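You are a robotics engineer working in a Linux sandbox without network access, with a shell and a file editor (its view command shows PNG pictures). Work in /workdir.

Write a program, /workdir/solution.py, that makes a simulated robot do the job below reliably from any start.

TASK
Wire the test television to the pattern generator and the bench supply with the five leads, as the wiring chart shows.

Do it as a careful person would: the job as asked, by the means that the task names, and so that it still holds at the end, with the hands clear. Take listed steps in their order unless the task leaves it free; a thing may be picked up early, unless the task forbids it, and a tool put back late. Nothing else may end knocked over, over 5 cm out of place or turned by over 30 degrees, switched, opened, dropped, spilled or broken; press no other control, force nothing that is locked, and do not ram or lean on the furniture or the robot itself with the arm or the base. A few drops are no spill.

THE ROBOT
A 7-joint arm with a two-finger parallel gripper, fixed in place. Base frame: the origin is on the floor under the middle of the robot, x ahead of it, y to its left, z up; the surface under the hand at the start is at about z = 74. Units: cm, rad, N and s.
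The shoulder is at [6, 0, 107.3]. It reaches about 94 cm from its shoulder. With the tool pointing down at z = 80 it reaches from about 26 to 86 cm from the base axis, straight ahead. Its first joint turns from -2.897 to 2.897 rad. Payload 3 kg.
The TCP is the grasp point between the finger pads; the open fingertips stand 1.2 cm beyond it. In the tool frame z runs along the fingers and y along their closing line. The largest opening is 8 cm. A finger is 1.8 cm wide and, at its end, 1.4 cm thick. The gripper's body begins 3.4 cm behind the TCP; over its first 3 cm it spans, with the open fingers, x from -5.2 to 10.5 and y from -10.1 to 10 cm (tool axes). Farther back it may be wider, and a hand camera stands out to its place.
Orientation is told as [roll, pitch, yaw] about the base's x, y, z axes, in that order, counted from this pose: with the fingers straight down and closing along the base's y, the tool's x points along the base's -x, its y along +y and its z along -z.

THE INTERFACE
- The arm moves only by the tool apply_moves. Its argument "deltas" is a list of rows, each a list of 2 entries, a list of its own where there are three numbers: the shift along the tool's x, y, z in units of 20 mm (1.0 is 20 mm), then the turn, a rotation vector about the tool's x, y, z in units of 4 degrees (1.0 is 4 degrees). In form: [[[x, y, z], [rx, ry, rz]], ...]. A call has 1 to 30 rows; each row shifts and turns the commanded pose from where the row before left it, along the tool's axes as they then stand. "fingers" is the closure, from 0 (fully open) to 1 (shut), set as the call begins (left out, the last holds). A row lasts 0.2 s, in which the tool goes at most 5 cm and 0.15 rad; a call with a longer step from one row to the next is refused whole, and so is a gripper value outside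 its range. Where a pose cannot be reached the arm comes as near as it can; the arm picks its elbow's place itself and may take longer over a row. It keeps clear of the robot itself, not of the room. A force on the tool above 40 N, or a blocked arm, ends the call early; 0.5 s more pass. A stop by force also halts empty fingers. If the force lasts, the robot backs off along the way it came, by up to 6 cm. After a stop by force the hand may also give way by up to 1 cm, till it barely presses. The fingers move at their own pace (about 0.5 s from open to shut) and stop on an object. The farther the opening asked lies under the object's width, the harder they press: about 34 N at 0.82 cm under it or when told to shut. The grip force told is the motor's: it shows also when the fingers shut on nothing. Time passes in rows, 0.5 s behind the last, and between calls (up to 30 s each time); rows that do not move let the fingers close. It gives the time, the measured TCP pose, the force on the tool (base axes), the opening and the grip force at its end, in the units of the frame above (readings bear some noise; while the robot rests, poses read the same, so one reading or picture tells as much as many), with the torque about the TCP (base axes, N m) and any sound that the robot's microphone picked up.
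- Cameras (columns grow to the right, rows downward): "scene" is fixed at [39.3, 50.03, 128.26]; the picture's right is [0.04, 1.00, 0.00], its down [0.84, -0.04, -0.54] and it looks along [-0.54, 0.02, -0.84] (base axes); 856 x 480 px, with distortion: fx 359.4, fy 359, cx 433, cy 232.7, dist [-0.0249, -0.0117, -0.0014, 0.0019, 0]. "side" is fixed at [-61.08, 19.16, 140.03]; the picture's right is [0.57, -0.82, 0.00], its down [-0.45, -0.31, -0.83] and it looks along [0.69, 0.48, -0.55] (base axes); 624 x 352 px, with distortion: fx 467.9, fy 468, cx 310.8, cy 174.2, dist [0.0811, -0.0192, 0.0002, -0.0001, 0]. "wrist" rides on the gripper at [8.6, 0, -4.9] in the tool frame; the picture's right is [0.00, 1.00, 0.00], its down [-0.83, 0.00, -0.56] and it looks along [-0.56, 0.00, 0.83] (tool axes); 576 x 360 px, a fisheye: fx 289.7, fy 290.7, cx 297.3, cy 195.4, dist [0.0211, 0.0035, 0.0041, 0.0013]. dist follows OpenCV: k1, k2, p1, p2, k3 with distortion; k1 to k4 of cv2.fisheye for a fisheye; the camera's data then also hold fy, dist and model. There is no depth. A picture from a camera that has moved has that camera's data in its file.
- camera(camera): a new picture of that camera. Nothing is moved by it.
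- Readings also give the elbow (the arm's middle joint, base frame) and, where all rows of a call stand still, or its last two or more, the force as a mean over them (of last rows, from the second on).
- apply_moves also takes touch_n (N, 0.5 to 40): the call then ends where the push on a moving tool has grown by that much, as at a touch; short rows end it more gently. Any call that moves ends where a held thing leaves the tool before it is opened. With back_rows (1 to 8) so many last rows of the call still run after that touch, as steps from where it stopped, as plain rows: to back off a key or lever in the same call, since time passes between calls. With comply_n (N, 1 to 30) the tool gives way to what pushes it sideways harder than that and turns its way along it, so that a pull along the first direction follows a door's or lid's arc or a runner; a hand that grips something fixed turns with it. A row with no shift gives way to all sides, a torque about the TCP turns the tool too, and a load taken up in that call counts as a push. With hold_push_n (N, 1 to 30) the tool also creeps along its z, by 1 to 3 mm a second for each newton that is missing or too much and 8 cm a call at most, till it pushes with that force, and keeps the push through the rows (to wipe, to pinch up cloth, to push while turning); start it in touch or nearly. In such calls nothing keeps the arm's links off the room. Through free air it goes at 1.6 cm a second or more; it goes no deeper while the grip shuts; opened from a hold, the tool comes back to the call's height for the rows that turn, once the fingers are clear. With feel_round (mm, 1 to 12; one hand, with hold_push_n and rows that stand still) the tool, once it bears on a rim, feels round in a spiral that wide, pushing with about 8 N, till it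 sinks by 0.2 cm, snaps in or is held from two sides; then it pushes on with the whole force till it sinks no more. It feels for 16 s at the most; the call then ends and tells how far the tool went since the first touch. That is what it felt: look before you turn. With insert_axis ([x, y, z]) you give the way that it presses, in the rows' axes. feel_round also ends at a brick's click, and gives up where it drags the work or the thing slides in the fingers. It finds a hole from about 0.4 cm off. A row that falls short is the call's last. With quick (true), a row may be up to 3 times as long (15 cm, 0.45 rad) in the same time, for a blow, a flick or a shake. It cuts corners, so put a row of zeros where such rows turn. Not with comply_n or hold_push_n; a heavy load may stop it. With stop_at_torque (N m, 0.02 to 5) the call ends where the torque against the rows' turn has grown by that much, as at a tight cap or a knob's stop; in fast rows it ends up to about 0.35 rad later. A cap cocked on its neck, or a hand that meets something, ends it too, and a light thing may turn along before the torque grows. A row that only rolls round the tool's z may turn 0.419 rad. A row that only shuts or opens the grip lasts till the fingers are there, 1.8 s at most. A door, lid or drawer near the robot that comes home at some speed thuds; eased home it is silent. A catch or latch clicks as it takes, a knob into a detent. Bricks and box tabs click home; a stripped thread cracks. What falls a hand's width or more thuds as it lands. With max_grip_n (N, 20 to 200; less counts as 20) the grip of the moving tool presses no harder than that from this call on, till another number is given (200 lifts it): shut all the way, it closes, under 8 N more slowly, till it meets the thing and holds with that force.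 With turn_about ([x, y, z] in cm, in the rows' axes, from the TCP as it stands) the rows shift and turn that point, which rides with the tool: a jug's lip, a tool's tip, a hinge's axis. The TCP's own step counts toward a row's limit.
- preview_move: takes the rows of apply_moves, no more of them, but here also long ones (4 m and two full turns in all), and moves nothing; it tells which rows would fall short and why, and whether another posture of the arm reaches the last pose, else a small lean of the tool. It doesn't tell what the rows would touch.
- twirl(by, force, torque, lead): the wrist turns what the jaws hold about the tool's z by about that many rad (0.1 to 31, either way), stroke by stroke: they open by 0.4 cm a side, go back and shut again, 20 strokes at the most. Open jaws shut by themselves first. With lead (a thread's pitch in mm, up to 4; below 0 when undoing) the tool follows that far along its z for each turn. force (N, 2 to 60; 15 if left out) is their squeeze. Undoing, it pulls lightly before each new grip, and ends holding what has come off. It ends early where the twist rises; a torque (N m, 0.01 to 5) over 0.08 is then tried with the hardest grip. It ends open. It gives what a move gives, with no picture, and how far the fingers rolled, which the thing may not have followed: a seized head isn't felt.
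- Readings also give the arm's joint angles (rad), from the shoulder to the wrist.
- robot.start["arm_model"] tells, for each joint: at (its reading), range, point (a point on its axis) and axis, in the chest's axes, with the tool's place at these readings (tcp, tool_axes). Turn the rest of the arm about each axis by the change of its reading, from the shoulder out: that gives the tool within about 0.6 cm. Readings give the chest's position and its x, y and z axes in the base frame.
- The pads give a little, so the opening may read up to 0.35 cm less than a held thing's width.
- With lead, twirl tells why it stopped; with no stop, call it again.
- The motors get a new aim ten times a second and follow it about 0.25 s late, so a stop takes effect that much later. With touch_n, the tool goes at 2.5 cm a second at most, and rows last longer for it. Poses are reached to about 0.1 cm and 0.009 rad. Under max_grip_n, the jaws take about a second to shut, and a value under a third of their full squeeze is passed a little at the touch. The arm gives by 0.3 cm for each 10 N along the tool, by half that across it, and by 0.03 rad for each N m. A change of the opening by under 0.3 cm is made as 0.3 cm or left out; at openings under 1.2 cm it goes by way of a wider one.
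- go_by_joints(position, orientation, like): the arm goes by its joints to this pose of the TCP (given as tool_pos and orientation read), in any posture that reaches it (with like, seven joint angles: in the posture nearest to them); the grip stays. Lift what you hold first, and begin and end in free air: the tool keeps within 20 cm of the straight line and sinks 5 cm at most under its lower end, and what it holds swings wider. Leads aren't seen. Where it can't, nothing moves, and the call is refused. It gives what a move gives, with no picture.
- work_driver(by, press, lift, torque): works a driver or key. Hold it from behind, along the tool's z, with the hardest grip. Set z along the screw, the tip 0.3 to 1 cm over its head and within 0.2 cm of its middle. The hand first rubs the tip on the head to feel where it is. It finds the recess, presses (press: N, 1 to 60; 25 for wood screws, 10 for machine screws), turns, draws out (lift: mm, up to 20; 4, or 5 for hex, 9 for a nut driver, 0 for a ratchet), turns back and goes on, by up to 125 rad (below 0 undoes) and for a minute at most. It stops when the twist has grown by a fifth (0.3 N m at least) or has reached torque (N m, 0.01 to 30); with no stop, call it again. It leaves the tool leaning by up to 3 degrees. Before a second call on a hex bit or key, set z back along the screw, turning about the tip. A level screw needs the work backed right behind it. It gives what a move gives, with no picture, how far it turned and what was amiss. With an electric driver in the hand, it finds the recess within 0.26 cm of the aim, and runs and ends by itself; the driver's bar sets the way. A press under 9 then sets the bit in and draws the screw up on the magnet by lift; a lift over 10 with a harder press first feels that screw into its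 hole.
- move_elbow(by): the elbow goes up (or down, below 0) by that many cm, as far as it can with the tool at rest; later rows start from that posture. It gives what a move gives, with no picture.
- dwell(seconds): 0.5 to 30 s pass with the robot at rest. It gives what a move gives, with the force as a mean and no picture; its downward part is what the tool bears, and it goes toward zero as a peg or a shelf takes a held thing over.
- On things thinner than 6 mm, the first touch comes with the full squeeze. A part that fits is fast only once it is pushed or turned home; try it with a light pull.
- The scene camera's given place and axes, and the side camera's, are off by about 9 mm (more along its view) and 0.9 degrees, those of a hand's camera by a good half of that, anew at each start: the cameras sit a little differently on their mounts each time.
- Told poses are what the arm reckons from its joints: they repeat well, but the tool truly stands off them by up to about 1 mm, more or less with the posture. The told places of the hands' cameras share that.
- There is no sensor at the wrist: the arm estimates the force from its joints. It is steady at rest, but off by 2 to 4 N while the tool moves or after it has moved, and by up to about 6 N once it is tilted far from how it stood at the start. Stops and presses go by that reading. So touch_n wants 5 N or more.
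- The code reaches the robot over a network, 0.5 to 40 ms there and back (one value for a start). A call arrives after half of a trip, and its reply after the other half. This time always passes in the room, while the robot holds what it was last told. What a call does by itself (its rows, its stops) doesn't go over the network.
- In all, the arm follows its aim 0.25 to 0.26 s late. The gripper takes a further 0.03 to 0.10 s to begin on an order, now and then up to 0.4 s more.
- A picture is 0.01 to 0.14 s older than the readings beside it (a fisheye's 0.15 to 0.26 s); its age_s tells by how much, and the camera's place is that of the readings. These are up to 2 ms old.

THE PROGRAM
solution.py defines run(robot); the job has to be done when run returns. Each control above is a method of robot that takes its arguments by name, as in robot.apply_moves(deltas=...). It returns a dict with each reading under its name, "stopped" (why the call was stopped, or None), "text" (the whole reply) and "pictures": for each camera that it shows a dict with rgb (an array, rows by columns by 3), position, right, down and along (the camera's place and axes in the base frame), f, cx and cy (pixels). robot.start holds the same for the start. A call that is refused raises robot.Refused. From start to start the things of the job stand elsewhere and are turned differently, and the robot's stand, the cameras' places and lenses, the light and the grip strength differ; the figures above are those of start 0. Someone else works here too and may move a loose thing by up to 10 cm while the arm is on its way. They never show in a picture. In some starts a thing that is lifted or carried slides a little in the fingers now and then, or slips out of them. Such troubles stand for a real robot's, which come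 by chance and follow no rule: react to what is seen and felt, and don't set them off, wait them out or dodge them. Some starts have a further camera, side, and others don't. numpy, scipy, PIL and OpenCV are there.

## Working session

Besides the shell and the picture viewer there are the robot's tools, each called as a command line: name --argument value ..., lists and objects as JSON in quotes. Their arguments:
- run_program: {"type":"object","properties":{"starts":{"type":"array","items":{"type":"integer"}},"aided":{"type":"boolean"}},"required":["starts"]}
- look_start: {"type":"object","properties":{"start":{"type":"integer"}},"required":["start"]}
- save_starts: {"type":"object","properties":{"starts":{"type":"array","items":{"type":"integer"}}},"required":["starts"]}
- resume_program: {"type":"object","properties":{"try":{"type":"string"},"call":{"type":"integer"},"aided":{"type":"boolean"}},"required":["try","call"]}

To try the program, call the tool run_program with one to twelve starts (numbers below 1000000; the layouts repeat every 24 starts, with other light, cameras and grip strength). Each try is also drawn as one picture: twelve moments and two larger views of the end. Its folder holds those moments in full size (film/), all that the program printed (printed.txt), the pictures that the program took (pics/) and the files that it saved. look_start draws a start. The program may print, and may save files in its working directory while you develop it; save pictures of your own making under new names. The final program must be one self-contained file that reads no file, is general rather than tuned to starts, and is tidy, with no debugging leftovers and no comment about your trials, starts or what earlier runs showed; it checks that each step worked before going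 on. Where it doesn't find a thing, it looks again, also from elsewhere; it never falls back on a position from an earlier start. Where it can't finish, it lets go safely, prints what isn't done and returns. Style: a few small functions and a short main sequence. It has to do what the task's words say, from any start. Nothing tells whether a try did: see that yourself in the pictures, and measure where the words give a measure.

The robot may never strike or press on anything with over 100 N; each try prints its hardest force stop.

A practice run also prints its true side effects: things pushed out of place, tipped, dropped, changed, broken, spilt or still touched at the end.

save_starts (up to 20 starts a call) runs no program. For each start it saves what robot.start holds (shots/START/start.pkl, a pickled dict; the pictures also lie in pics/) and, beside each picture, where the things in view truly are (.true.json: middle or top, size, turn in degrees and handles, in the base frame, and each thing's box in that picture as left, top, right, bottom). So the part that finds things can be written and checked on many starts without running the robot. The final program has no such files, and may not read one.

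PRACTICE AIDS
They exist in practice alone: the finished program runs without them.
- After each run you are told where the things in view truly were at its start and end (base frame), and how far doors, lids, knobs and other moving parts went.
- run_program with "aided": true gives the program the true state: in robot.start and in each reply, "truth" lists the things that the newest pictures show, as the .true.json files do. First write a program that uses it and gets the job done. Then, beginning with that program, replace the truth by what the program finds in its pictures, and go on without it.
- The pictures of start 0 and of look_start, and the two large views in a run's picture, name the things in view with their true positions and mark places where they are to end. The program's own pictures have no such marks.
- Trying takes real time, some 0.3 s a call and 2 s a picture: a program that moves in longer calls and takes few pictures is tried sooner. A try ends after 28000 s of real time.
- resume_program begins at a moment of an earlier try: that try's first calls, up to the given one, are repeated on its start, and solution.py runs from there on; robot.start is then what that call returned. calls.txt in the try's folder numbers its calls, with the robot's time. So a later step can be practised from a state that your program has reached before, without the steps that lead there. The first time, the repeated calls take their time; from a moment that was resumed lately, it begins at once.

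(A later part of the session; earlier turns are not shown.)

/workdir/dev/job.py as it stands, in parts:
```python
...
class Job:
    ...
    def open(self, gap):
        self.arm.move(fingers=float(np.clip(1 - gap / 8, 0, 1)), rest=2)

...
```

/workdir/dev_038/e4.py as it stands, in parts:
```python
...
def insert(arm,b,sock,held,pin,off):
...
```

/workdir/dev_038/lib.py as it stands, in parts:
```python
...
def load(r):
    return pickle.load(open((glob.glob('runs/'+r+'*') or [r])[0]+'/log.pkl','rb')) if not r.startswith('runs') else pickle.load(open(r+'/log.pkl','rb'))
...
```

run_program --starts '[1180,148,144,1228]'

```text
start 1180: the program ran to its end; ended at 142 s after 183 calls; force stops 0; side effects: none; picture: runs/047_start1180/film.png
truly, at the start (base frame, cm): blue power lead middle [11.2, 60.4, 74.3]; blue power plug middle [-14.3, 60.4, 74.7], turned 90.0 degrees; blue power plug middle [36.7, 60.8, 74.7], turned -90.0 degrees; black digital lead middle [6.7, 65.5, 74.3]; black digital plug middle [-18.1, 66.6, 74.6], turned 98.0 degrees; black digital plug middle [30.3, 69.2, 74.6], turned -61.0 degrees; yellow video lead middle [4.0, 51.0, 74.3]; yellow video plug middle [-20.9, 55.7, 74.6], turned 88.0 degrees; yellow video plug middle [29.3, 46.6, 74.6], turned -101.0 degrees; white audio lead middle [18.7, 60.2, 74.6]; white audio plug middle [-5.0, 63.9, 74.7], turned -126.0 degrees; white audio plug middle [43.3, 64.8, 74.6], turned 97.0 degrees; red audio lead middle [5.9, 54.4, 74.4]; red audio plug middle [-19.4, 51.1, 74.6], turned 94.0 degrees; red audio plug middle [31.2, 56.7, 74.6], turned -84.0 degrees; white spacer middle [-28.1, 54.7, 74.6], turned 180.0 degrees
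truly, at the end (base frame, cm): blue power lead middle [11.2, 60.4, 74.3]; blue power plug middle [-14.3, 60.4, 74.7], turned 90.0 degrees; blue power plug middle [36.7, 60.8, 74.7], turned -90.0 degrees; black digital lead middle [6.7, 65.5, 74.3]; black digital plug middle [-18.1, 66.6, 74.6], turned 98.0 degrees; black digital plug middle [30.3, 69.2, 74.6], turned -61.0 degrees; yellow video lead middle [4.0, 51.0, 74.3]; yellow video plug middle [-20.9, 55.7, 74.6], turned 88.0 degrees; yellow video plug middle [29.3, 46.6, 74.6], turned -101.0 degrees; white audio lead middle [18.7, 60.2, 74.6]; white audio plug middle [-5.0, 63.9, 74.7], turned -126.0 degrees; white audio plug middle [43.3, 64.8, 74.6], turned 97.0 degrees; red audio lead middle [5.9, 54.4, 74.4]; red audio plug middle [-19.4, 51.1, 74.6], turned 94.0 degrees; red audio plug middle [31.2, 56.7, 74.6], turned -84.0 degrees; white spacer middle [-28.1, 54.7, 74.6], turned 180.0 degrees
yaw None short moves 40 pictures 27 j3 1.463

start 148: the program ran to its end; ended at 138 s after 183 calls; force stops 0; side effects: none; picture: runs/047_start148/film.png
truly, at the start (base frame, cm): blue power lead middle [11.2, 60.4, 74.3]; blue power plug middle [-14.3, 60.5, 74.7], turned 90.0 degrees; blue power plug middle [36.7, 60.8, 74.7], turned -90.0 degrees; black digital lead middle [6.7, 65.5, 74.3]; black digital plug middle [-18.1, 66.6, 74.6], turned 98.0 degrees; black digital plug middle [30.3, 69.2, 74.6], turned -61.0 degrees; yellow video lead middle [4.1, 51.0, 74.3]; yellow video plug middle [-20.9, 55.7, 74.6], turned 88.0 degrees; yellow video plug middle [29.3, 46.6, 74.6], turned -101.0 degrees; white audio lead middle [18.7, 60.2, 74.6]; white audio plug middle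 [-4.9, 63.9, 74.7], turned -126.0 degrees; white audio plug middle [43.3, 64.8, 74.6], turned 97.0 degrees; red audio lead middle [5.9, 54.4, 74.4]; red audio plug middle [-19.4, 51.1, 74.6], turned 94.0 degrees; red audio plug middle [31.2, 56.6, 74.6], turned -84.0 degrees; white spacer middle [-28.1, 54.7, 74.6], turned 180.0 degrees
truly, at the end (base frame, cm): blue power lead middle [11.2, 60.4, 74.3]; blue power plug middle [-14.3, 60.5, 74.7], turned 90.0 degrees; blue power plug middle [36.7, 60.8, 74.7], turned -90.0 degrees; black digital lead middle [6.7, 65.5, 74.3]; black digital plug middle [-18.1, 66.6, 74.6], turned 98.0 degrees; black digital plug middle [30.3, 69.2, 74.6], turned -61.0 degrees; yellow video lead middle [4.1, 51.0, 74.3]; yellow video plug middle [-20.9, 55.7, 74.6], turned 88.0 degrees; yellow video plug middle [29.3, 46.6, 74.6], turned -101.0 degrees; white audio lead middle [18.7, 60.2, 74.6]; white audio plug middle [-4.9, 63.9, 74.7], turned -126.0 degrees; white audio plug middle [43.3, 64.8, 74.6], turned 97.0 degrees; red audio lead middle [5.9, 54.4, 74.4]; red audio plug middle [-19.4, 51.1, 74.6], turned 94.0 degrees; red audio plug middle [31.2, 56.6, 74.6], turned -84.0 degrees; white spacer middle [-28.1, 54.7, 74.6], turned 180.0 degrees
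yaw None short moves 39 pictures 27 j3 1.485

start 144: the program ran to its end; ended at 141 s after 183 calls; force stops 0; side effects: none; picture: runs/047_start144/film.png
truly, at the start (base frame, cm): blue power lead middle [5.8, 61.7, 74.3]; blue power plug middle [-19.6, 63.2, 74.6], turned 87.0 degrees; blue power plug middle [31.3, 60.5, 74.6], turned -93.0 degrees; black digital lead middle [6.8, 68.3, 74.3]; black digital plug middle [-18.6, 67.3, 74.6], turned 92.0 degrees; black digital plug middle [32.2, 69.3, 74.6], turned -88.0 degrees; yellow video lead middle [12.3, 51.9, 74.3]; yellow video plug middle [-13.3, 51.8, 74.6], turned 89.0 degrees; yellow video plug middle [38.0, 51.9, 74.6], turned -90.0 degrees; white audio lead middle [17.3, 65.4, 74.3]; white audio plug middle [-8.3, 66.0, 74.6], turned 89.0 degrees; white audio plug middle [43.0, 65.0, 74.6], turned -91.0 degrees; red audio lead middle [12.7, 51.4, 74.4]; red audio plug middle [-12.4, 56.8, 74.6], turned 83.0 degrees; red audio plug middle [37.7, 45.4, 74.6], turned -103.0 degrees; white spacer middle [-28.1, 54.7, 74.6], turned 180.0 degrees
truly, at the end (base frame, cm): blue power lead middle [5.8, 61.7, 74.3]; blue power plug middle [-19.6, 63.2, 74.6], turned 87.0 degrees; blue power plug middle [31.3, 60.5, 74.6], turned -93.0 degrees; black digital lead middle [6.8, 68.3, 74.3]; black digital plug middle [-18.6, 67.3, 74.6], turned 92.0 degrees; black digital plug middle [32.2, 69.3, 74.6], turned -88.0 degrees; yellow video lead middle [12.3, 51.9, 74.3]; yellow video plug middle [-13.3, 51.8, 74.6], turned 89.0 degrees; yellow video plug middle [38.0, 51.9, 74.6], turned -90.0 degrees; white audio lead middle [17.3, 65.4, 74.3]; white audio plug middle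 [-8.3, 66.0, 74.6], turned 89.0 degrees; white audio plug middle [43.0, 65.0, 74.6], turned -91.0 degrees; red audio lead middle [12.7, 51.4, 74.4]; red audio plug middle [-12.4, 56.8, 74.6], turned 83.0 degrees; red audio plug middle [37.7, 45.4, 74.6], turned -103.0 degrees; white spacer middle [-28.1, 54.7, 74.6], turned 180.0 degrees
yaw None short moves 39 pictures 27 j3 1.459

start 1228: the program ran to its end; ended at 36 s after 29 calls; force stops 0; side effects: none; picture: runs/047_start1228/film.png
truly, at the start (base frame, cm): blue power lead middle [11.2, 60.4, 74.3]; blue power plug middle [-14.3, 60.4, 74.7], turned 90.0 degrees; blue power plug middle [36.7, 60.8, 74.7], turned -90.0 degrees; black digital lead middle [6.7, 65.5, 74.3]; black digital plug middle [-18.1, 66.6, 74.6], turned 98.0 degrees; black digital plug middle [30.3, 69.2, 74.6], turned -61.0 degrees; yellow video lead middle [4.0, 51.0, 74.3]; yellow video plug middle [-20.9, 55.7, 74.6], turned 88.0 degrees; yellow video plug middle [29.3, 46.6, 74.6], turned -101.0 degrees; white audio lead middle [18.7, 60.2, 74.6]; white audio plug middle [-5.0, 63.9, 74.7], turned -126.0 degrees; white audio plug middle [43.3, 64.8, 74.6], turned 97.0 degrees; red audio lead middle [5.9, 54.4, 74.4]; red audio plug middle [-19.4, 51.1, 74.6], turned 94.0 degrees; red audio plug middle [31.2, 56.7, 74.6], turned -84.0 degrees
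truly, at the end (base frame, cm): blue power lead middle [11.2, 60.4, 74.3]; blue power plug middle [-14.3, 60.4, 74.7], turned 90.0 degrees; blue power plug middle [36.7, 60.8, 74.7], turned -90.0 degrees; black digital lead middle [6.7, 65.5, 74.3]; black digital plug middle [-18.1, 66.6, 74.6], turned 98.0 degrees; black digital plug middle [30.3, 69.2, 74.6], turned -61.0 degrees; yellow video lead middle [4.0, 51.0, 74.3]; yellow video plug middle [-20.9, 55.7, 74.6], turned 88.0 degrees; yellow video plug middle [29.3, 46.6, 74.6], turned -101.0 degrees; white audio lead middle [18.7, 60.2, 74.6]; white audio plug middle [-5.0, 63.9, 74.7], turned -126.0 degrees; white audio plug middle [43.3, 64.8, 74.6], turned 97.0 degrees; red audio lead middle [5.9, 54.4, 74.4]; red audio plug middle [-19.4, 51.1, 74.6], turned 94.0 degrees; red audio plug middle [31.2, 56.7, 74.6], turned -84.0 degrees
yaw 89.9 short moves 0 pictures 11 j3 -0.319
```

```bash
cd /workdir && for k in 1180 148 1228; do echo == $k; cat $(ls -d runs/*_start$k | tail -1)/notes.txt | cut -c1-200 | head -24; done
```

```text
== 1180
[-20.  36. 108.] [0. 0. 0.] [ 0.96 -0.74  1.06  2.35  0.66  1.29  1.67]  []
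[-20.  36. 108.] [  0.   0. 127.] [ 1.35 -0.46  0.78  2.37  0.35  1.13 -0.29]  []
[-13.  42. 112.] [  0.   0. 115.] [ 0.44 -1.1   1.1   2.18  0.93  1.65 -0.75]  []
[-13.  42. 112.] [  0.   0. 115.] [ 0.44 -1.11  1.1   2.18  0.92  1.65 -0.75]  ['out of reach, approached as far as the arm can: row 1']
  elbow [0.443, -1.107, 1.098, 2.178, 0.923, 1.651, -0.747] None [-0.05 -0.    0.01  0.    0.    0.01]
[-13.  42. 112.] [  0.   0. 115.] [ 0.44 -1.11  1.1   2.18  0.92  1.65 -0.75]  []
[ -5.  45. 112.] [  0.  -0. 104.] [-0.01 -1.53  0.99  2.14  1.2   2.03 -0.92]  []
[ -5.  45. 112.] [  0.  -0. 104.] [-0.01 -1.53  0.99  2.14  1.2   2.03 -0.92]  ['out of reach, approached as far as the arm can: row 1']
  elbow [-0.014, -1.529, 0.988, 2.14, 1.196, 2.026, -0.918] None [-0.06 -0.05  0.01  0.   -0.    0.  ]
[ -5.  45. 112.] [  0.  -0. 104.] [-0.01 -1.53  0.99  2.14  1.2   2.03 -0.92]  []
[  2.  46. 112.] [ 0.  0. 95.] [-0.21 -1.59  0.96  2.14  1.23  2.09 -0.95]  ["out of reach, approached as far as the arm can: row 4 (row 4: the arm would meet the robot's body; short by 2.0 cm and 0.0
[  2.  46. 112.] [ 0. -0. 95.] [-0.21 -1.6   0.96  2.14  1.23  2.09 -0.95]  ['out of reach, approached as far as the arm can: row 1']
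  elbow [-0.213, -1.597, 0.956, 2.136, 1.232, 2.094, -0.949] None [-0.02  0.    0.    0.   -0.    0.  ]
[  2.  46. 112.] [ 0. -0. 95.] [-0.21 -1.6   0.95  2.14  1.23  2.09 -0.94]  []
[  2.  46. 112.] [ 0. -0. 95.] [-0.21 -1.6   0.96  2.14  1.23  2.09 -0.94]  ["out of reach, approached as far as the arm can: row 1 (row 1: the arm would meet the robot's body; short by 2.3 cm and 0.0
[  2.  46. 112.] [ 0. -0. 95.] [-0.21 -1.6   0.96  2.14  1.23  2.09 -0.94]  ['out of reach, approached as far as the arm can: row 1']
  elbow [-0.213, -1.597, 0.956, 2.136, 1.232, 2.094, -0.941] None [0. 0. 0. 0. 0. 0.]
[  2.  46. 112.] [ 0. -0. 95.] [-0.21 -1.6   0.96  2.14  1.23  2.09 -0.94]  []
[  2.  46. 112.] [ 0. -0. 95.] [-0.21 -1.6   0.96  2.14  1.23  2.09 -0.94]  ["out of reach, approached as far as the arm can: row 1 (row 1: the arm would meet the robot's body; short by 2.3 cm and 0.0
[  2.  46. 112.] [ 0. -0. 95.] [-0.21 -1.6   0.96  2.14  1.23  2.09 -0.94]  ['out of reach, approached as far as the arm can: row 1']
  elbow [-0.213, -1.597, 0.956, 2.136, 1.232, 2.094, -0.941] None [0. 0. 0. 0. 0. 0.]
[  2.  46. 112.] [-0.  0. 95.] [-0.21 -1.59  0.96  2.13  1.23  2.1  -0.95]  []
[  2.  46. 112.] [-0.  0. 95.] [-0.21 -1.59  0.96  2.13  1.23  2.1  -0.95]  ["out of reach, approached as far as the arm can: row 1 (row 1: the arm would meet the robot's body; short by 2.3 cm and 0.0
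[  2.  46. 112.] [-0.  0. 95.] [-0.21 -1.59  0.96  2.13  1.23  2.1  -0.95]  ['out of reach, approached as far as the arm can: row 1']
== 148
[-24.  34. 105.] [0. 0. 0.] [ 1.06 -0.67  1.11  2.39  0.65  1.18  1.79]  []
[-24.  34. 105.] [  0.   0. 131.] [ 1.48 -0.38  0.77  2.41  0.31  1.03 -0.24]  []
[-17.  40. 112.] [  0.  -0. 120.] [ 0.71 -0.83  1.08  2.21  0.72  1.45 -0.58]  []
[-17.  40. 112.] [  0.  -0. 120.] [ 0.71 -0.83  1.08  2.21  0.72  1.44 -0.58]  ['out of reach, approached as far as the arm can: row 1']
  elbow [0.712, -0.833, 1.082, 2.213, 0.721, 1.443, -0.583] None [ 0.02 -0.02  0.02  0.   -0.   -0.  ]
[-17.  40. 112.] [  0.  -0. 120.] [ 0.71 -0.83  1.08  2.21  0.72  1.44 -0.58]  []
[ -9.  44. 112.] [  0.   0. 108.] [ 0.13 -1.43  1.03  2.15  1.13  1.93 -0.88]  []
[ -9.  44. 112.] [  0.   0. 108.] [ 0.13 -1.43  1.03  2.15  1.13  1.93 -0.88]  ['out of reach, approached as far as the arm can: row 1']
  elbow [0.134, -1.428, 1.028, 2.147, 1.131, 1.934, -0.881] None [-0.04 -0.03 -0.02  0.    0.   -0.  ]
[ -9.  44. 112.] [  0.   0. 108.] [ 0.13 -1.43  1.03  2.15  1.13  1.93 -0.88]  []
[  0.  46. 112.] [ 0.  0. 97.] [-0.18 -1.6   0.96  2.13  1.24  2.1  -0.94]  []
[  0.  46. 112.] [-0.  0. 97.] [-0.18 -1.6   0.96  2.13  1.24  2.1  -0.94]  ['out of reach, approached as far as the arm can: row 1']
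  elbow [-0.18, -1.6, 0.956, 2.133, 1.236, 2.098, -0.944] None [ 0.01 -0.03 -0.03 -0.    0.    0.  ]
[  0.  46. 112.] [-0.  0. 97.] [-0.18 -1.6   0.96  2.13  1.24  2.1  -0.94]  []
[  2.  46. 112.] [-0.  0. 94.] [-0.21 -1.58  0.96  2.14  1.22  2.08 -0.94]  ["out of reach, approached as far as the arm can: row 2 (row 2: the arm would meet the robot's body; short by 2.3 cm and 0.0
[  2.  46. 112.] [-0.  0. 94.] [-0.21 -1.59  0.96  2.14  1.22  2.08 -0.94]  ['out of reach, approached as far as the arm can: row 1']
  elbow [-0.206, -1.587, 0.963, 2.14, 1.222, 2.082, -0.941] None [-0.01  0.    0.    0.    0.    0.  ]
[  2.  46. 112.] [-0.  0. 94.] [-0.21 -1.59  0.96  2.14  1.22  2.08 -0.94]  []
[  3.  46. 112.] [ 0.  0. 94.] [-0.21 -1.58  0.96  2.14  1.22  2.08 -0.94]  ["out of reach, approached as far as the arm can: row 1 (row 1: the arm would meet the robot's body; short by 2.1 cm and 0.0
[  3.  46. 112.] [ 0.  0. 94.] [-0.21 -1.58  0.96  2.14  1.22  2.08 -0.94]  ['out of reach, approached as far as the arm can: row 1']
  elbow [-0.209, -1.581, 0.963, 2.14, 1.222, 2.082, -0.939] None [0. 0. 0. 0. 0. 0.]
[  3.  46. 112.] [ 0.  0. 94.] [-0.21 -1.58  0.96  2.14  1.22  2.08 -0.94]  []
[  3.  46. 112.] [ 0.  0. 94.] [-0.21 -1.58  0.96  2.14  1.22  2.08 -0.94]  ["out of reach, approached as far as the arm can: row 1 (row 1: the arm would meet the robot's body; short by 2.3 cm and 0.0
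[  3.  46. 112.] [ 0.  0. 94.] [-0.21 -1.58  0.96  2.14  1.22  2.08 -0.94]  ['out of reach, approached as far as the arm can: row 1']
== 1228
[ 35.  44. 106.] [0. 0. 0.] [ 0.98 -0.06  0.01  2.16  0.    1.04  0.99]  []
[ 35.  30. 104.] [  0. -14.  51.] [ 0.99 -0.49 -0.21  2.72 -0.11  0.66 -0.03]  []
[ 42.  18. 104.] [  0. -14.  34.] [ 0.77 -0.55 -0.34  2.74 -0.22  0.68  0.  ]  []
[ 31.  39. 112.] [-0. -0. 57.] [ 0.97 -0.3   0.02  2.27  0.01  1.18 -0.01]  []
  unwind [0.972, -0.3, 0.023, 2.265, 0.005, 1.175, -0.007]
[ 25.  39. 104.] [  0. -14.  69.] [ 1.06 -0.43  0.06  2.67  0.07  0.65 -0.14]  []
[-11.  61.  96.] [  0. -14.  89.] [ 1.41  0.31  0.45  2.07 -0.36  0.58  0.55]  []
[-13.  67.  88.] [  0. -25.  89.] [ 1.62  0.58  0.21  1.91 -0.72  0.3   0.86]  []
[-8. 65. 89.] [  0.  -5. 125.] [ 1.2   0.63  0.63  1.82 -0.46  0.76 -0.12]  []
[-8. 65. 89.] [  0.  -5. 125.] [ 1.61  0.53  0.17  1.84 -0.07  0.7  -0.36]  ['out of reach, approached as far as the arm can: row 1']
  elbow [1.614, 0.529, 0.171, 1.841, -0.072, 0.702, -0.361] None [-0.13  0.06  0.05  0.01  0.    0.  ]
[-8. 65. 89.] [  0.  -5. 125.] [ 1.61  0.53  0.17  1.84 -0.07  0.7  -0.36]  []
[ 0. 67. 88.] [ 20. -25.  89.] [ 1.21  0.56  0.47  2.03  0.55  0.2  -0.59]  []
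[ 4. 67. 87.] [  0. -20.  54.] [ 2.16  0.62 -0.56  1.97  0.2   0.38  0.61]  []
[14. 65. 90.] [-20. -10.  89.] [ 2.06  0.55 -0.61  1.98 -0.09  0.53  0.1 ]  []
[14. 65. 90.] [-20. -10.  89.] [ 1.96  0.51 -0.5   1.97 -0.21  0.54  0.18]  ['out of reach, approached as far as the arm can: row 1']
  elbow [1.962, 0.513, -0.501, 1.974, -0.209, 0.539, 0.18] None [-0.13  0.14  0.    0.   -0.   -0.  ]
[14. 65. 90.] [-20. -10.  89.] [ 1.96  0.51 -0.5   1.97 -0.21  0.54  0.18]  []
[24. 66. 87.] [ -0. -25. 120.] [ 0.93  0.62  0.38  1.88  0.3   0.4  -1.14]  []
[28. 67. 86.] [  0. -25.  89.] [ 1.15  0.64  0.12  1.87  0.32  0.23 -0.62]  []
[33. 65. 88.] [ 0. -5. 54.] [ 1.41  0.69 -0.27  1.62  0.21  0.78  0.11]  []
[33. 57. 96.] [ 0. -5. 54.] [ 1.43  0.36 -0.32  1.93  0.13  0.79  0.09]  []
calib 47 0.15 [ 0.13  0.38 -0.24] [ 0.1   0.08  0.18 89.95]
```

```bash
cd /workdir && ls runs/047_start1180/film | head -20; python - <<'EOF'
import cv2,numpy as np,glob,json
ims=[]
for k in (1180,148,1056,1200):
    row=[cv2.resize(cv2.imread(f'/workdir/shots/{k}/pics/000_{c}.png'),(624,351)) for c in ('scene','side') if glob.glob(f'/workdir/shots/{k}/pics/000_{c}.png')]
    ims.append(np.hstack(row))
    for c in ('scene','side'):
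        j=json.load(open(f'/workdir/shots/{k}/pics/000_{c}.json')); print(k,c,j['position'],j['along'])
cv2.imwrite('/workdir/v/pole.png',np.vstack(ims))
EOF
```

```text
00_0s.png
01_11s.png
02_28s.png
03_39s.png
04_50s.png
05_61s.png
06_78s.png
07_89s.png
08_101s.png
09_113s.png
10_134s.png
11_142s.png
1180 scene [5.11, 64.83, 144.07] [0.0815, -0.1309, -0.988]
1180 side [-71.19, 21.87, 112.97] [0.843, 0.4576, -0.2829]
148 scene [5.04, 50.02, 144.06] [0.0286, 0.0147, -0.9995]
148 side [-67.3, 43.91, 138.91] [0.7716, 0.2211, -0.5964]
1056 scene [5.33, 65.01, 144.1] [0.2577, 0.0073, -0.9662]
1056 side [-63.28, 22.19, 138.87] [0.7132, 0.4456, -0.5411]
1200 scene [21.61, 49.94, 144.13] [-0.3113, -0.0458, -0.9492]
1200 side [-74.15, 27.08, 118.73] [0.8547, 0.4046, -0.3253]
```

View /workdir/v/pole.png

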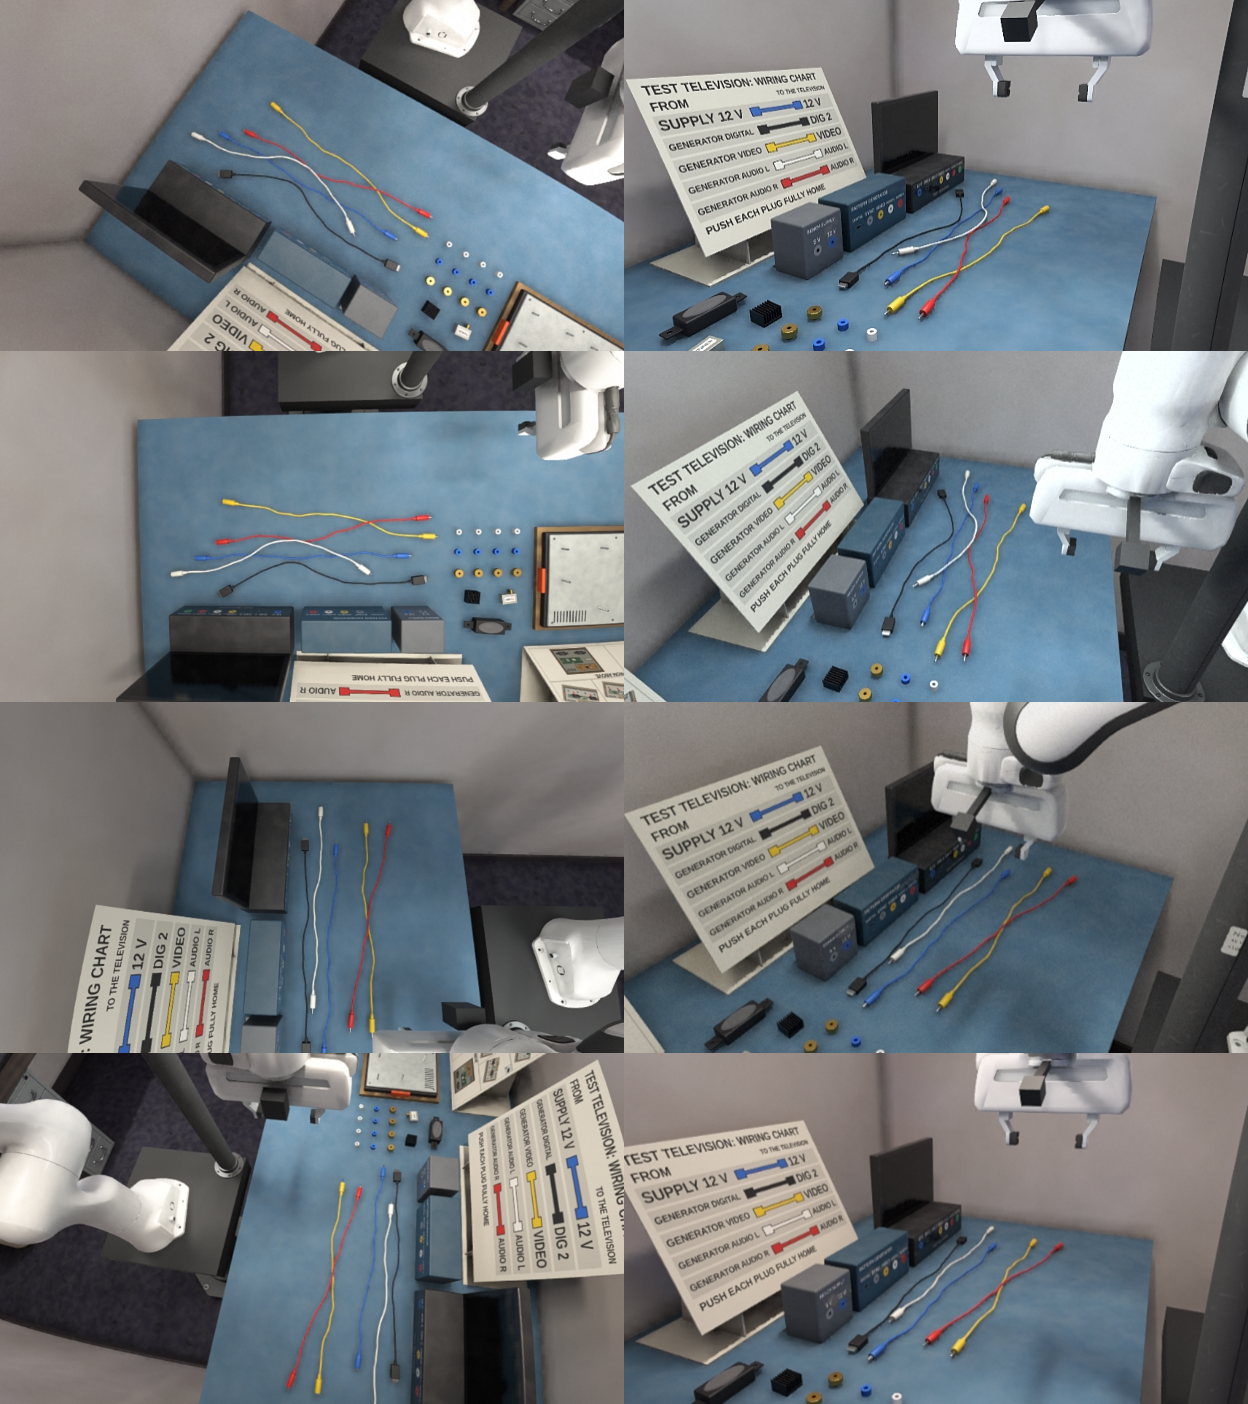

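```bash
cd /workdir && python - <<'EOF'
import cv2,numpy as np,glob,json
def hit(k,u,v,z=74.5):
    j=json.load(open(f'shots/{k}/pics/000_scene.json')); u*=856/624; v*=480/351
    K=np.array([[j['f'],0,j['cx']],[0,j['fy'],j['cy']],[0,0,1]])
    x,y=cv2.undistortPoints(np.array([[[u,v]]],float),K,np.array(j['dist']))[0,0]
    d=x*np.array(j['right'])+y*np.array(j['down'])+np.array(j['along']); p=np.array(j['position'])
    return np.round(p+d*(z-p[2])/d[2],1)
print(hit(1180,472,101),hit(148,409,379-351),hit(1200,229,1168-1053))
ims=[cv2.imread(f) for f in ['runs/047_start1180/film/00_0s.png','runs/047_start1180/film/01_11s.png','runs/047_start144/film/00_0s.png',sorted(glob.glob('runs/047_start144/film/01*'))[0]]]
print([i.shape for i in ims])
ims=[cv2.resize(i,(700,393)) for i in ims]
cv2.imwrite('v/pole2.png',np.vstack([np.hstack(ims[:2]),np.hstack(ims[2:])]))
EOF
```

```text
[-16.4  15.2  74.5] [-16.1  15.8  74.5] [-14.7  18.1  74.5]
[(400, 640, 3), (400, 640, 3), (400, 640, 3), (400, 640, 3)]
```

View /workdir/v/pole2.png

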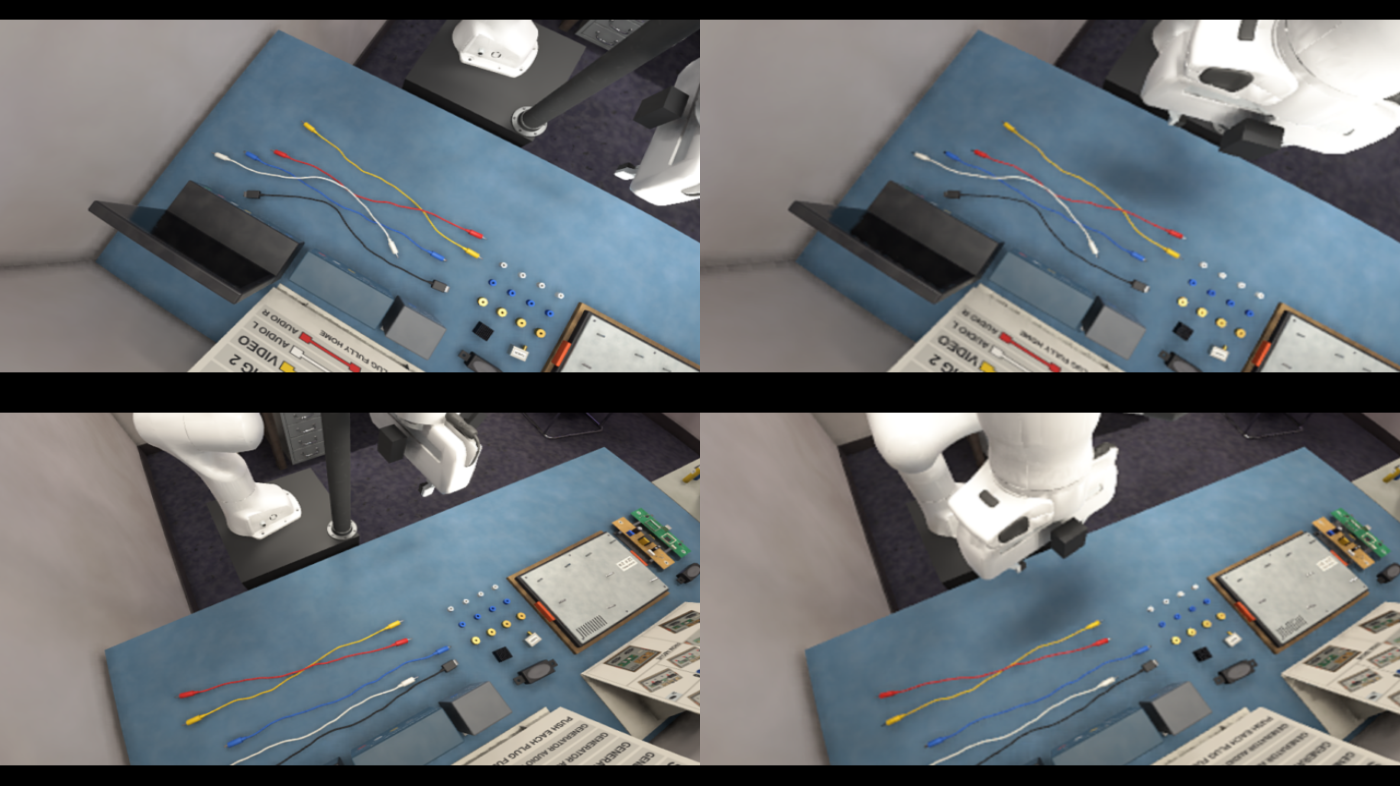

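```bash
cd /workdir && cat > dev/fk.py <<'EOF'
import pickle,numpy as np,glob
from scipy.spatial.transform import Rotation as R
np.set_printoptions(precision=1,suppress=True,linewidth=200)
M=pickle.load(open('/workdir/shots/148/start.pkl','rb'))['arm_model']
def fk(q):
    P=np.array(M['point']+[M['tcp']],float); A=np.array(M['axis'],float); T=np.array(M['tool_axes'],float)
    for i in range(7):
        r=R.from_rotvec(A[i]*(q[i]-M['at'][i])).as_matrix()
        P[i+1:]=(P[i+1:]-P[i])@r.T+P[i]; A[i+1:]=A[i+1:]@r.T; T=T@r.T
    return P+[0,0,107.3],A,T
if __name__=='__main__':
    for tag,q in [('start148',M['at']),('start1180',[0.96,-0.74,1.06,2.35,0.66,1.29,1.67]),('start1060',[1.09,-0.68,0.91,2.38,0.55,1.27,1.7]),('turned',[1.35,-0.46,0.78,2.37,0.35,1.13,-0.29]),('turned148',[1.49,-0.38,0.76,2.41,0.3,1.03,0.26]),('b1',[0.71,-0.83,1.08,2.21,0.72,1.44,-0.58]),('b2',[0.44,-1.11,1.1,2.18,0.92,1.65,-0.75]),('b3',[0.13,-1.43,1.03,2.15,1.13,1.93,-0.88]),('b4',[-0.21,-1.6,0.96,2.14,1.23,2.09,-0.95]),('b5',[0.45,-1.35,1.14,2.52,1.06,1.5,0.19]),('b6',[-0.12,-1.63,1.53,1.89,1.77,1.3,-0.46])]+[(k,pickle.load(open(f'/workdir/shots/{k}/start.pkl','rb'))['joint angles']) for k in (1056,1032,1080,1108,1200,1224,4)]:
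        P,A,T=fk(q); print(tag,np.round(q,2).tolist(),'elbow',P[3],'wrist',P[4],'tcp',P[7])
EOF
python dev/fk.py
```

```text
start148 [1.06, -0.67, 1.11, 2.39, 0.65, 1.18, 1.79] elbow [ -8.6 -11.  134.4] wrist [-21.6  25.1 125.8] tcp [-23.6  33.7 105.1]
start1180 [0.96, -0.74, 1.06, 2.35, 0.66, 1.29, 1.67] elbow [-10.4 -10.9 133.4] wrist [-19.1  27.1 128.7] tcp [-19.9  35.7 107.9]
start1060 [1.09, -0.68, 0.91, 2.38, 0.55, 1.27, 1.7] elbow [ -7.1 -11.1 135.1] wrist [-16.3  26.8 130.4] tcp [-17.5  35.5 109.7]
turned [1.35, -0.46, 0.78, 2.37, 0.35, 1.13, -0.29] elbow [ -1.6  -7.3 138.2] wrist [-17.3  27.5 129. ] tcp [-20.4  35.9 108.4]
turned148 [1.49, -0.38, 0.76, 2.41, 0.3, 1.03, 0.26] elbow [ -0.2  -5.7 138.9] wrist [-19.6  25.9 126. ] tcp [-23.7  33.8 105.3]
b1 [0.71, -0.83, 1.08, 2.21, 0.72, 1.44, -0.58] elbow [-14.4  -8.  131.5] wrist [-17.2  31.2 132.9] tcp [-16.8  40.1 112.3]
b2 [0.44, -1.11, 1.1, 2.18, 0.92, 1.65, -0.75] elbow [-21.2  -4.7 124.7] wrist [-16.1  33.4 132.7] tcp [-13.2  41.7 111.9]
b3 [0.13, -1.43, 1.03, 2.15, 1.13, 1.93, -0.88] elbow [-25.4   3.  115.9] wrist [-12.9  36.3 132.6] tcp [ -8.2  43.7 111.9]
b4 [-0.21, -1.6, 0.96, 2.14, 1.23, 2.09, -0.95] elbow [-23.6  13.2 111.1] wrist [ -4.5  40.  132.6] tcp [  2.3  45.6 111.9]
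b5 [0.45, -1.35, 1.14, 2.52, 1.06, 1.5, 0.19] elbow [-24.3  -6.3 117.6] wrist [-10.2  29.8 123.6] tcp [ -3.6  39.1 104.3]
b6 [-0.12, -1.63, 1.53, 1.89, 1.77, 1.3, -0.46] elbow [-24.4  12.  105.8] wrist [-15.6  50.2 107.6] tcp [-11.7  64.9  91. ]
1056 [0.77, -0.25, 1.01, 2.26, 0.24, 1.02, 1.64] elbow [ -1.5   2.5 139. ] wrist [ -5.9  39.3 125.9] tcp [ -6.4  48.1 105.2]
1032 [0.72, -0.34, 0.99, 2.18, 0.31, 1.17, 1.56] elbow [ -3.3   1.  138.6] wrist [ -5.3  39.4 130.7] tcp [ -5.3  48.2 110. ]
1080 [0.89, -0.37, 0.78, 2.22, 0.28, 1.2, 1.54] elbow [ -2.3  -1.1 138.9] wrist [ -3.4  37.7 132.4] tcp [ -3.1  46.5 111.7]
1108 [0.9, -0.21, 0.81, 2.28, 0.18, 1.01, 1.6] elbow [  0.7   2.9 139.4] wrist [ -1.8  39.7 125.9] tcp [ -2.   48.4 105.1]
1200 [1.66, -0.37, 0.23, 2.41, 0.09, 1.09, 1.84] elbow [  4.5  -4.2 139.7] wrist [ -6.3  32.2 129.3] tcp [ -8.6  40.7 108.6]
1224 [1.22, -0.09, 0.42, 2.25, 0.04, 0.97, 1.61] elbow [  4.5   5.7 139.4] wrist [  2.5  41.9 124.5] tcp [  2.2  50.7 103.8]
4 [1.1, -0.38, 0.45, 2.4, 0.18, 1.09, 1.44] elbow [  0.6  -2.7 139.4] wrist [  4.2  35.  129. ] tcp [  5.4  43.7 108.3]
```

```bash
cd /workdir && python - <<'EOF'
import cv2,numpy as np,glob,json
np.set_printoptions(precision=2,suppress=True)
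def ray(k,c,u,v):
    j=json.load(open(f'shots/{k}/pics/000_{c}.json'))
    if c=='scene': u*=856/624; v*=480/351
    K=np.array([[j['f'],0,j['cx']],[0,j['fy'],j['cy']],[0,0,1]])
    x,y=cv2.undistortPoints(np.array([[[u,v]]],float),K,np.array(j['dist']))[0,0]
    return np.array(j['position']),x*np.array(j['right'])+y*np.array(j['down'])+np.array(j['along'])
for k,c,a,b in [(1180,'scene',(472,101),(570,24)),(148,'scene',(409,29),(421,0)),(148,'side',(584,335),(622,245)),(1200,'scene',(229,115),(122,0))]:
    p,d=ray(k,c,*a); _,e=ray(k,c,*b); n=np.cross(d,e); n/=np.linalg.norm(n)
    t=np.linalg.lstsq(np.c_[e[:2]],np.array([-16,16])-p[:2],rcond=None)[0]
    print(k,c,'normal',n,'foot',p+d*(74.5-p[2])/d[2],'upper point nearest (-16,16)',p+e*t)
# pictures that might show the whole pole
out=[]
for f in glob.glob('shots/*/pics/000_s*[e].json'):
    j=json.load(open(f)); ax=np.array([j['right'],j['down'],j['along']]); W,H=(856,480) if 'scene' in f else (624,352)
    zs=[z for z in range(75,190,5) if (lambda c:c[2]>5 and 0<j['cx']+j['f']*c[0]/c[2]<W and 0<j['cy']+j['f']*c[1]/c[2]<H)(ax@(np.array([-16,16,z])-j['position']))]
    if zs: out.append((max(zs),min(zs),f))
print(sorted(out)[-8:])
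EOF
```

```text
1180 scene normal [-0.93  0.36  0.03] foot [-16.42  15.22  74.5 ] upper point nearest (-16,16) [-15.21  15.68 106.33]
148 scene normal [-0.92  0.38  0.09] foot [-16.12  16.09  74.5 ] upper point nearest (-16,16) [-15.21  15.53  85.83]
148 side normal [-0.42 -0.9   0.09] foot [-14.26  12.27  74.5 ] upper point nearest (-16,16) [-16.27  15.51  96.56]
1200 scene normal [-0.78  0.62  0.13] foot [-14.72  18.14  74.5 ] upper point nearest (-16,16) [-12.59  12.85 113.75]Traceback (most recent call last):
  File "<stdin>", line 16, in <module>
KeyError: 'right'
```

```bash
cd /workdir && python - <<'EOF'
import cv2,numpy as np,glob,json
out=[]
for f in glob.glob('shots/*/pics/000_scene.json')+glob.glob('shots/*/pics/000_side.json')+glob.glob('runs/*/pics/000_scene.json')+glob.glob('runs/*/pics/000_side.json'):
    j=json.load(open(f)); ax=np.array([j['right'],j['down'],j['along']]); W,H=(856,480) if 'scene' in f else (624,352)
    zs=[z for z in range(75,190,5) if (lambda c:c[2]>5 and 0<j['cx']+j['f']*c[0]/c[2]<W and 0<j['cy']+j['f']*c[1]/c[2]<H)(ax@(np.array([-16,16,z])-j['position']))]
    if zs: out.append((max(zs),min(zs),f))
seen=set(); pick=[]
for o in sorted(out,reverse=True):
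    k=o[2].split('/')[1].split('start')[-1]
    if k not in seen: seen.add(k); pick.append(o)
print(pick[:8])
ims=[]
for top,_,f in pick[:6]:
    im=cv2.imread(f.replace('.json','.png')); j=json.load(open(f)); ax=np.array([j['right'],j['down'],j['along']])
    K=np.array([[j['f'],0,j['cx']],[0,j['fy'],j['cy']],[0,0,1]])
    for z in range(75,top+1,10):
        c=ax@(np.array([-16,16,z])-j['position']); uv=cv2.projectPoints(c[None],np.zeros(3),np.zeros(3),K,np.array(j['dist']))[0][0,0]
        cv2.circle(im,(int(uv[0]),int(uv[1])),3,(0,255,0),-1); cv2.putText(im,str(z),(int(uv[0])+5,int(uv[1])),0,0.45,(0,255,0),1)
    ims.append(cv2.resize(im,(624,351)))
cv2.imwrite('v/pole3.png',np.vstack([np.hstack(ims[i:i+2]) for i in (0,2,4)]))
EOF
```

```text
[(160, 100, 'shots/1018/pics/000_scene.json'), (155, 75, 'runs/017_start69/pics/000_scene.json'), (145, 75, 'runs/022_start89/pics/000_scene.json'), (140, 80, 'runs/032_start101/pics/000_scene.json'), (140, 75, 'runs/012_start33/pics/000_scene.json'), (140, 75, 'runs/011_start39/pics/000_scene.json'), (135, 75, 'shots/1026/pics/000_scene.json'), (135, 75, 'runs/039_start149/pics/000_scene.json')]
```

View /workdir/v/pole3.png

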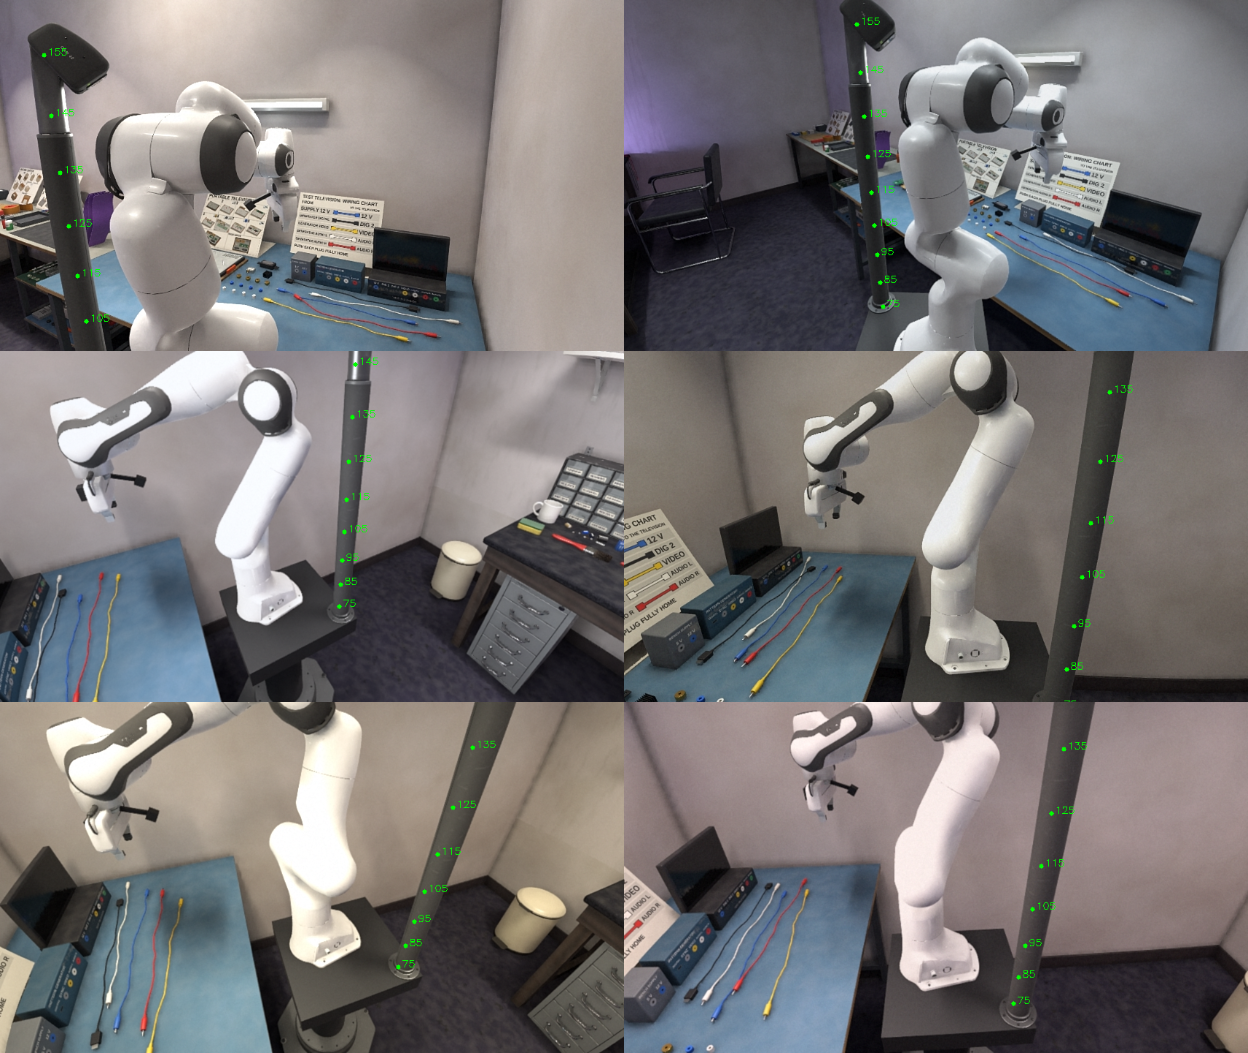

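```bash
cd /workdir
cat > dev/t23.py <<'EOF'
import sys; sys.path.insert(0,'dev')
from fk import *
def balls(q):
    P,A,T=fk(q); B=[]
    for t in np.linspace(0,1,6): B.append((P[1]+(P[2]-P[1])*t,7))
    B+= [(P[3],8)]
    fa=A[4]; side=A[5]
    for t in np.linspace(0.62,1,4): B.append((P[4]-fa*38.4*t,6))
    for sgn in (SIDE,):
        for t in np.linspace(0,0.55,5): B.append((P[4]-fa*38.4*t+sgn*side*8,3.5))
    B+=[(P[4],6),(P[4]+SIDE*side*6,6),(P[6]+A[6]*-10,6),(P[6],5)]
    for x,y,z in [(0,0,-7),(0,7,-7),(0,-7,-7),(0,0,-1),(8.6,0,-5)]: B.append((P[7]+np.array([x,y,z])@T,3.8))
    return B,P,T
def clear(q):
    B,P,T=balls(q)
    m=min(np.hypot(c[0]+16,c[1]-16)-r-3 if c[2]<168 else 30 for c,r in B)
    head=min(np.linalg.norm(c-[-8,16,153])-r-6 for c,r in B)
    own=min(np.linalg.norm(c-b)-r-rb for c,r in B[-9:] for b,rb in B[:6]+[(np.array([6,0,z]),8) for z in (80,90,100)])
    return np.array([m,head,own])
STARTS={k:pickle.load(open(f'shots/{k}/start.pkl','rb'))['joint angles'] for k in (148,144,1180,1060)}
if __name__=='__main__':
    for SIDE in (1,-1): print(SIDE,[clear(q)[0].round(1) for q in list(STARTS.values())+[[1.35,-0.46,0.78,2.37,0.35,1.13,-0.29],[0.71,-0.83,1.08,2.21,0.72,1.44,-0.58],[0.44,-1.11,1.1,2.18,0.92,1.65,-0.75],[0.45,-1.35,1.14,2.52,1.06,1.5,0.19],[-0.12,-1.63,1.53,1.89,1.77,1.3,-0.46]]])
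EOF
python dev/t23.py
```

```text
1 [np.float64(1.7), np.float64(2.6), np.float64(2.5), np.float64(0.5), np.float64(-0.9), np.float64(-0.1), np.float64(-0.1), np.float64(0.3), np.float64(-1.7)]
-1 [np.float64(-2.0), np.float64(0.3), np.float64(-0.7), np.float64(1.7), np.float64(1.7), np.float64(-0.7), np.float64(-3.7), np.float64(-0.9), np.float64(-1.7)]
```

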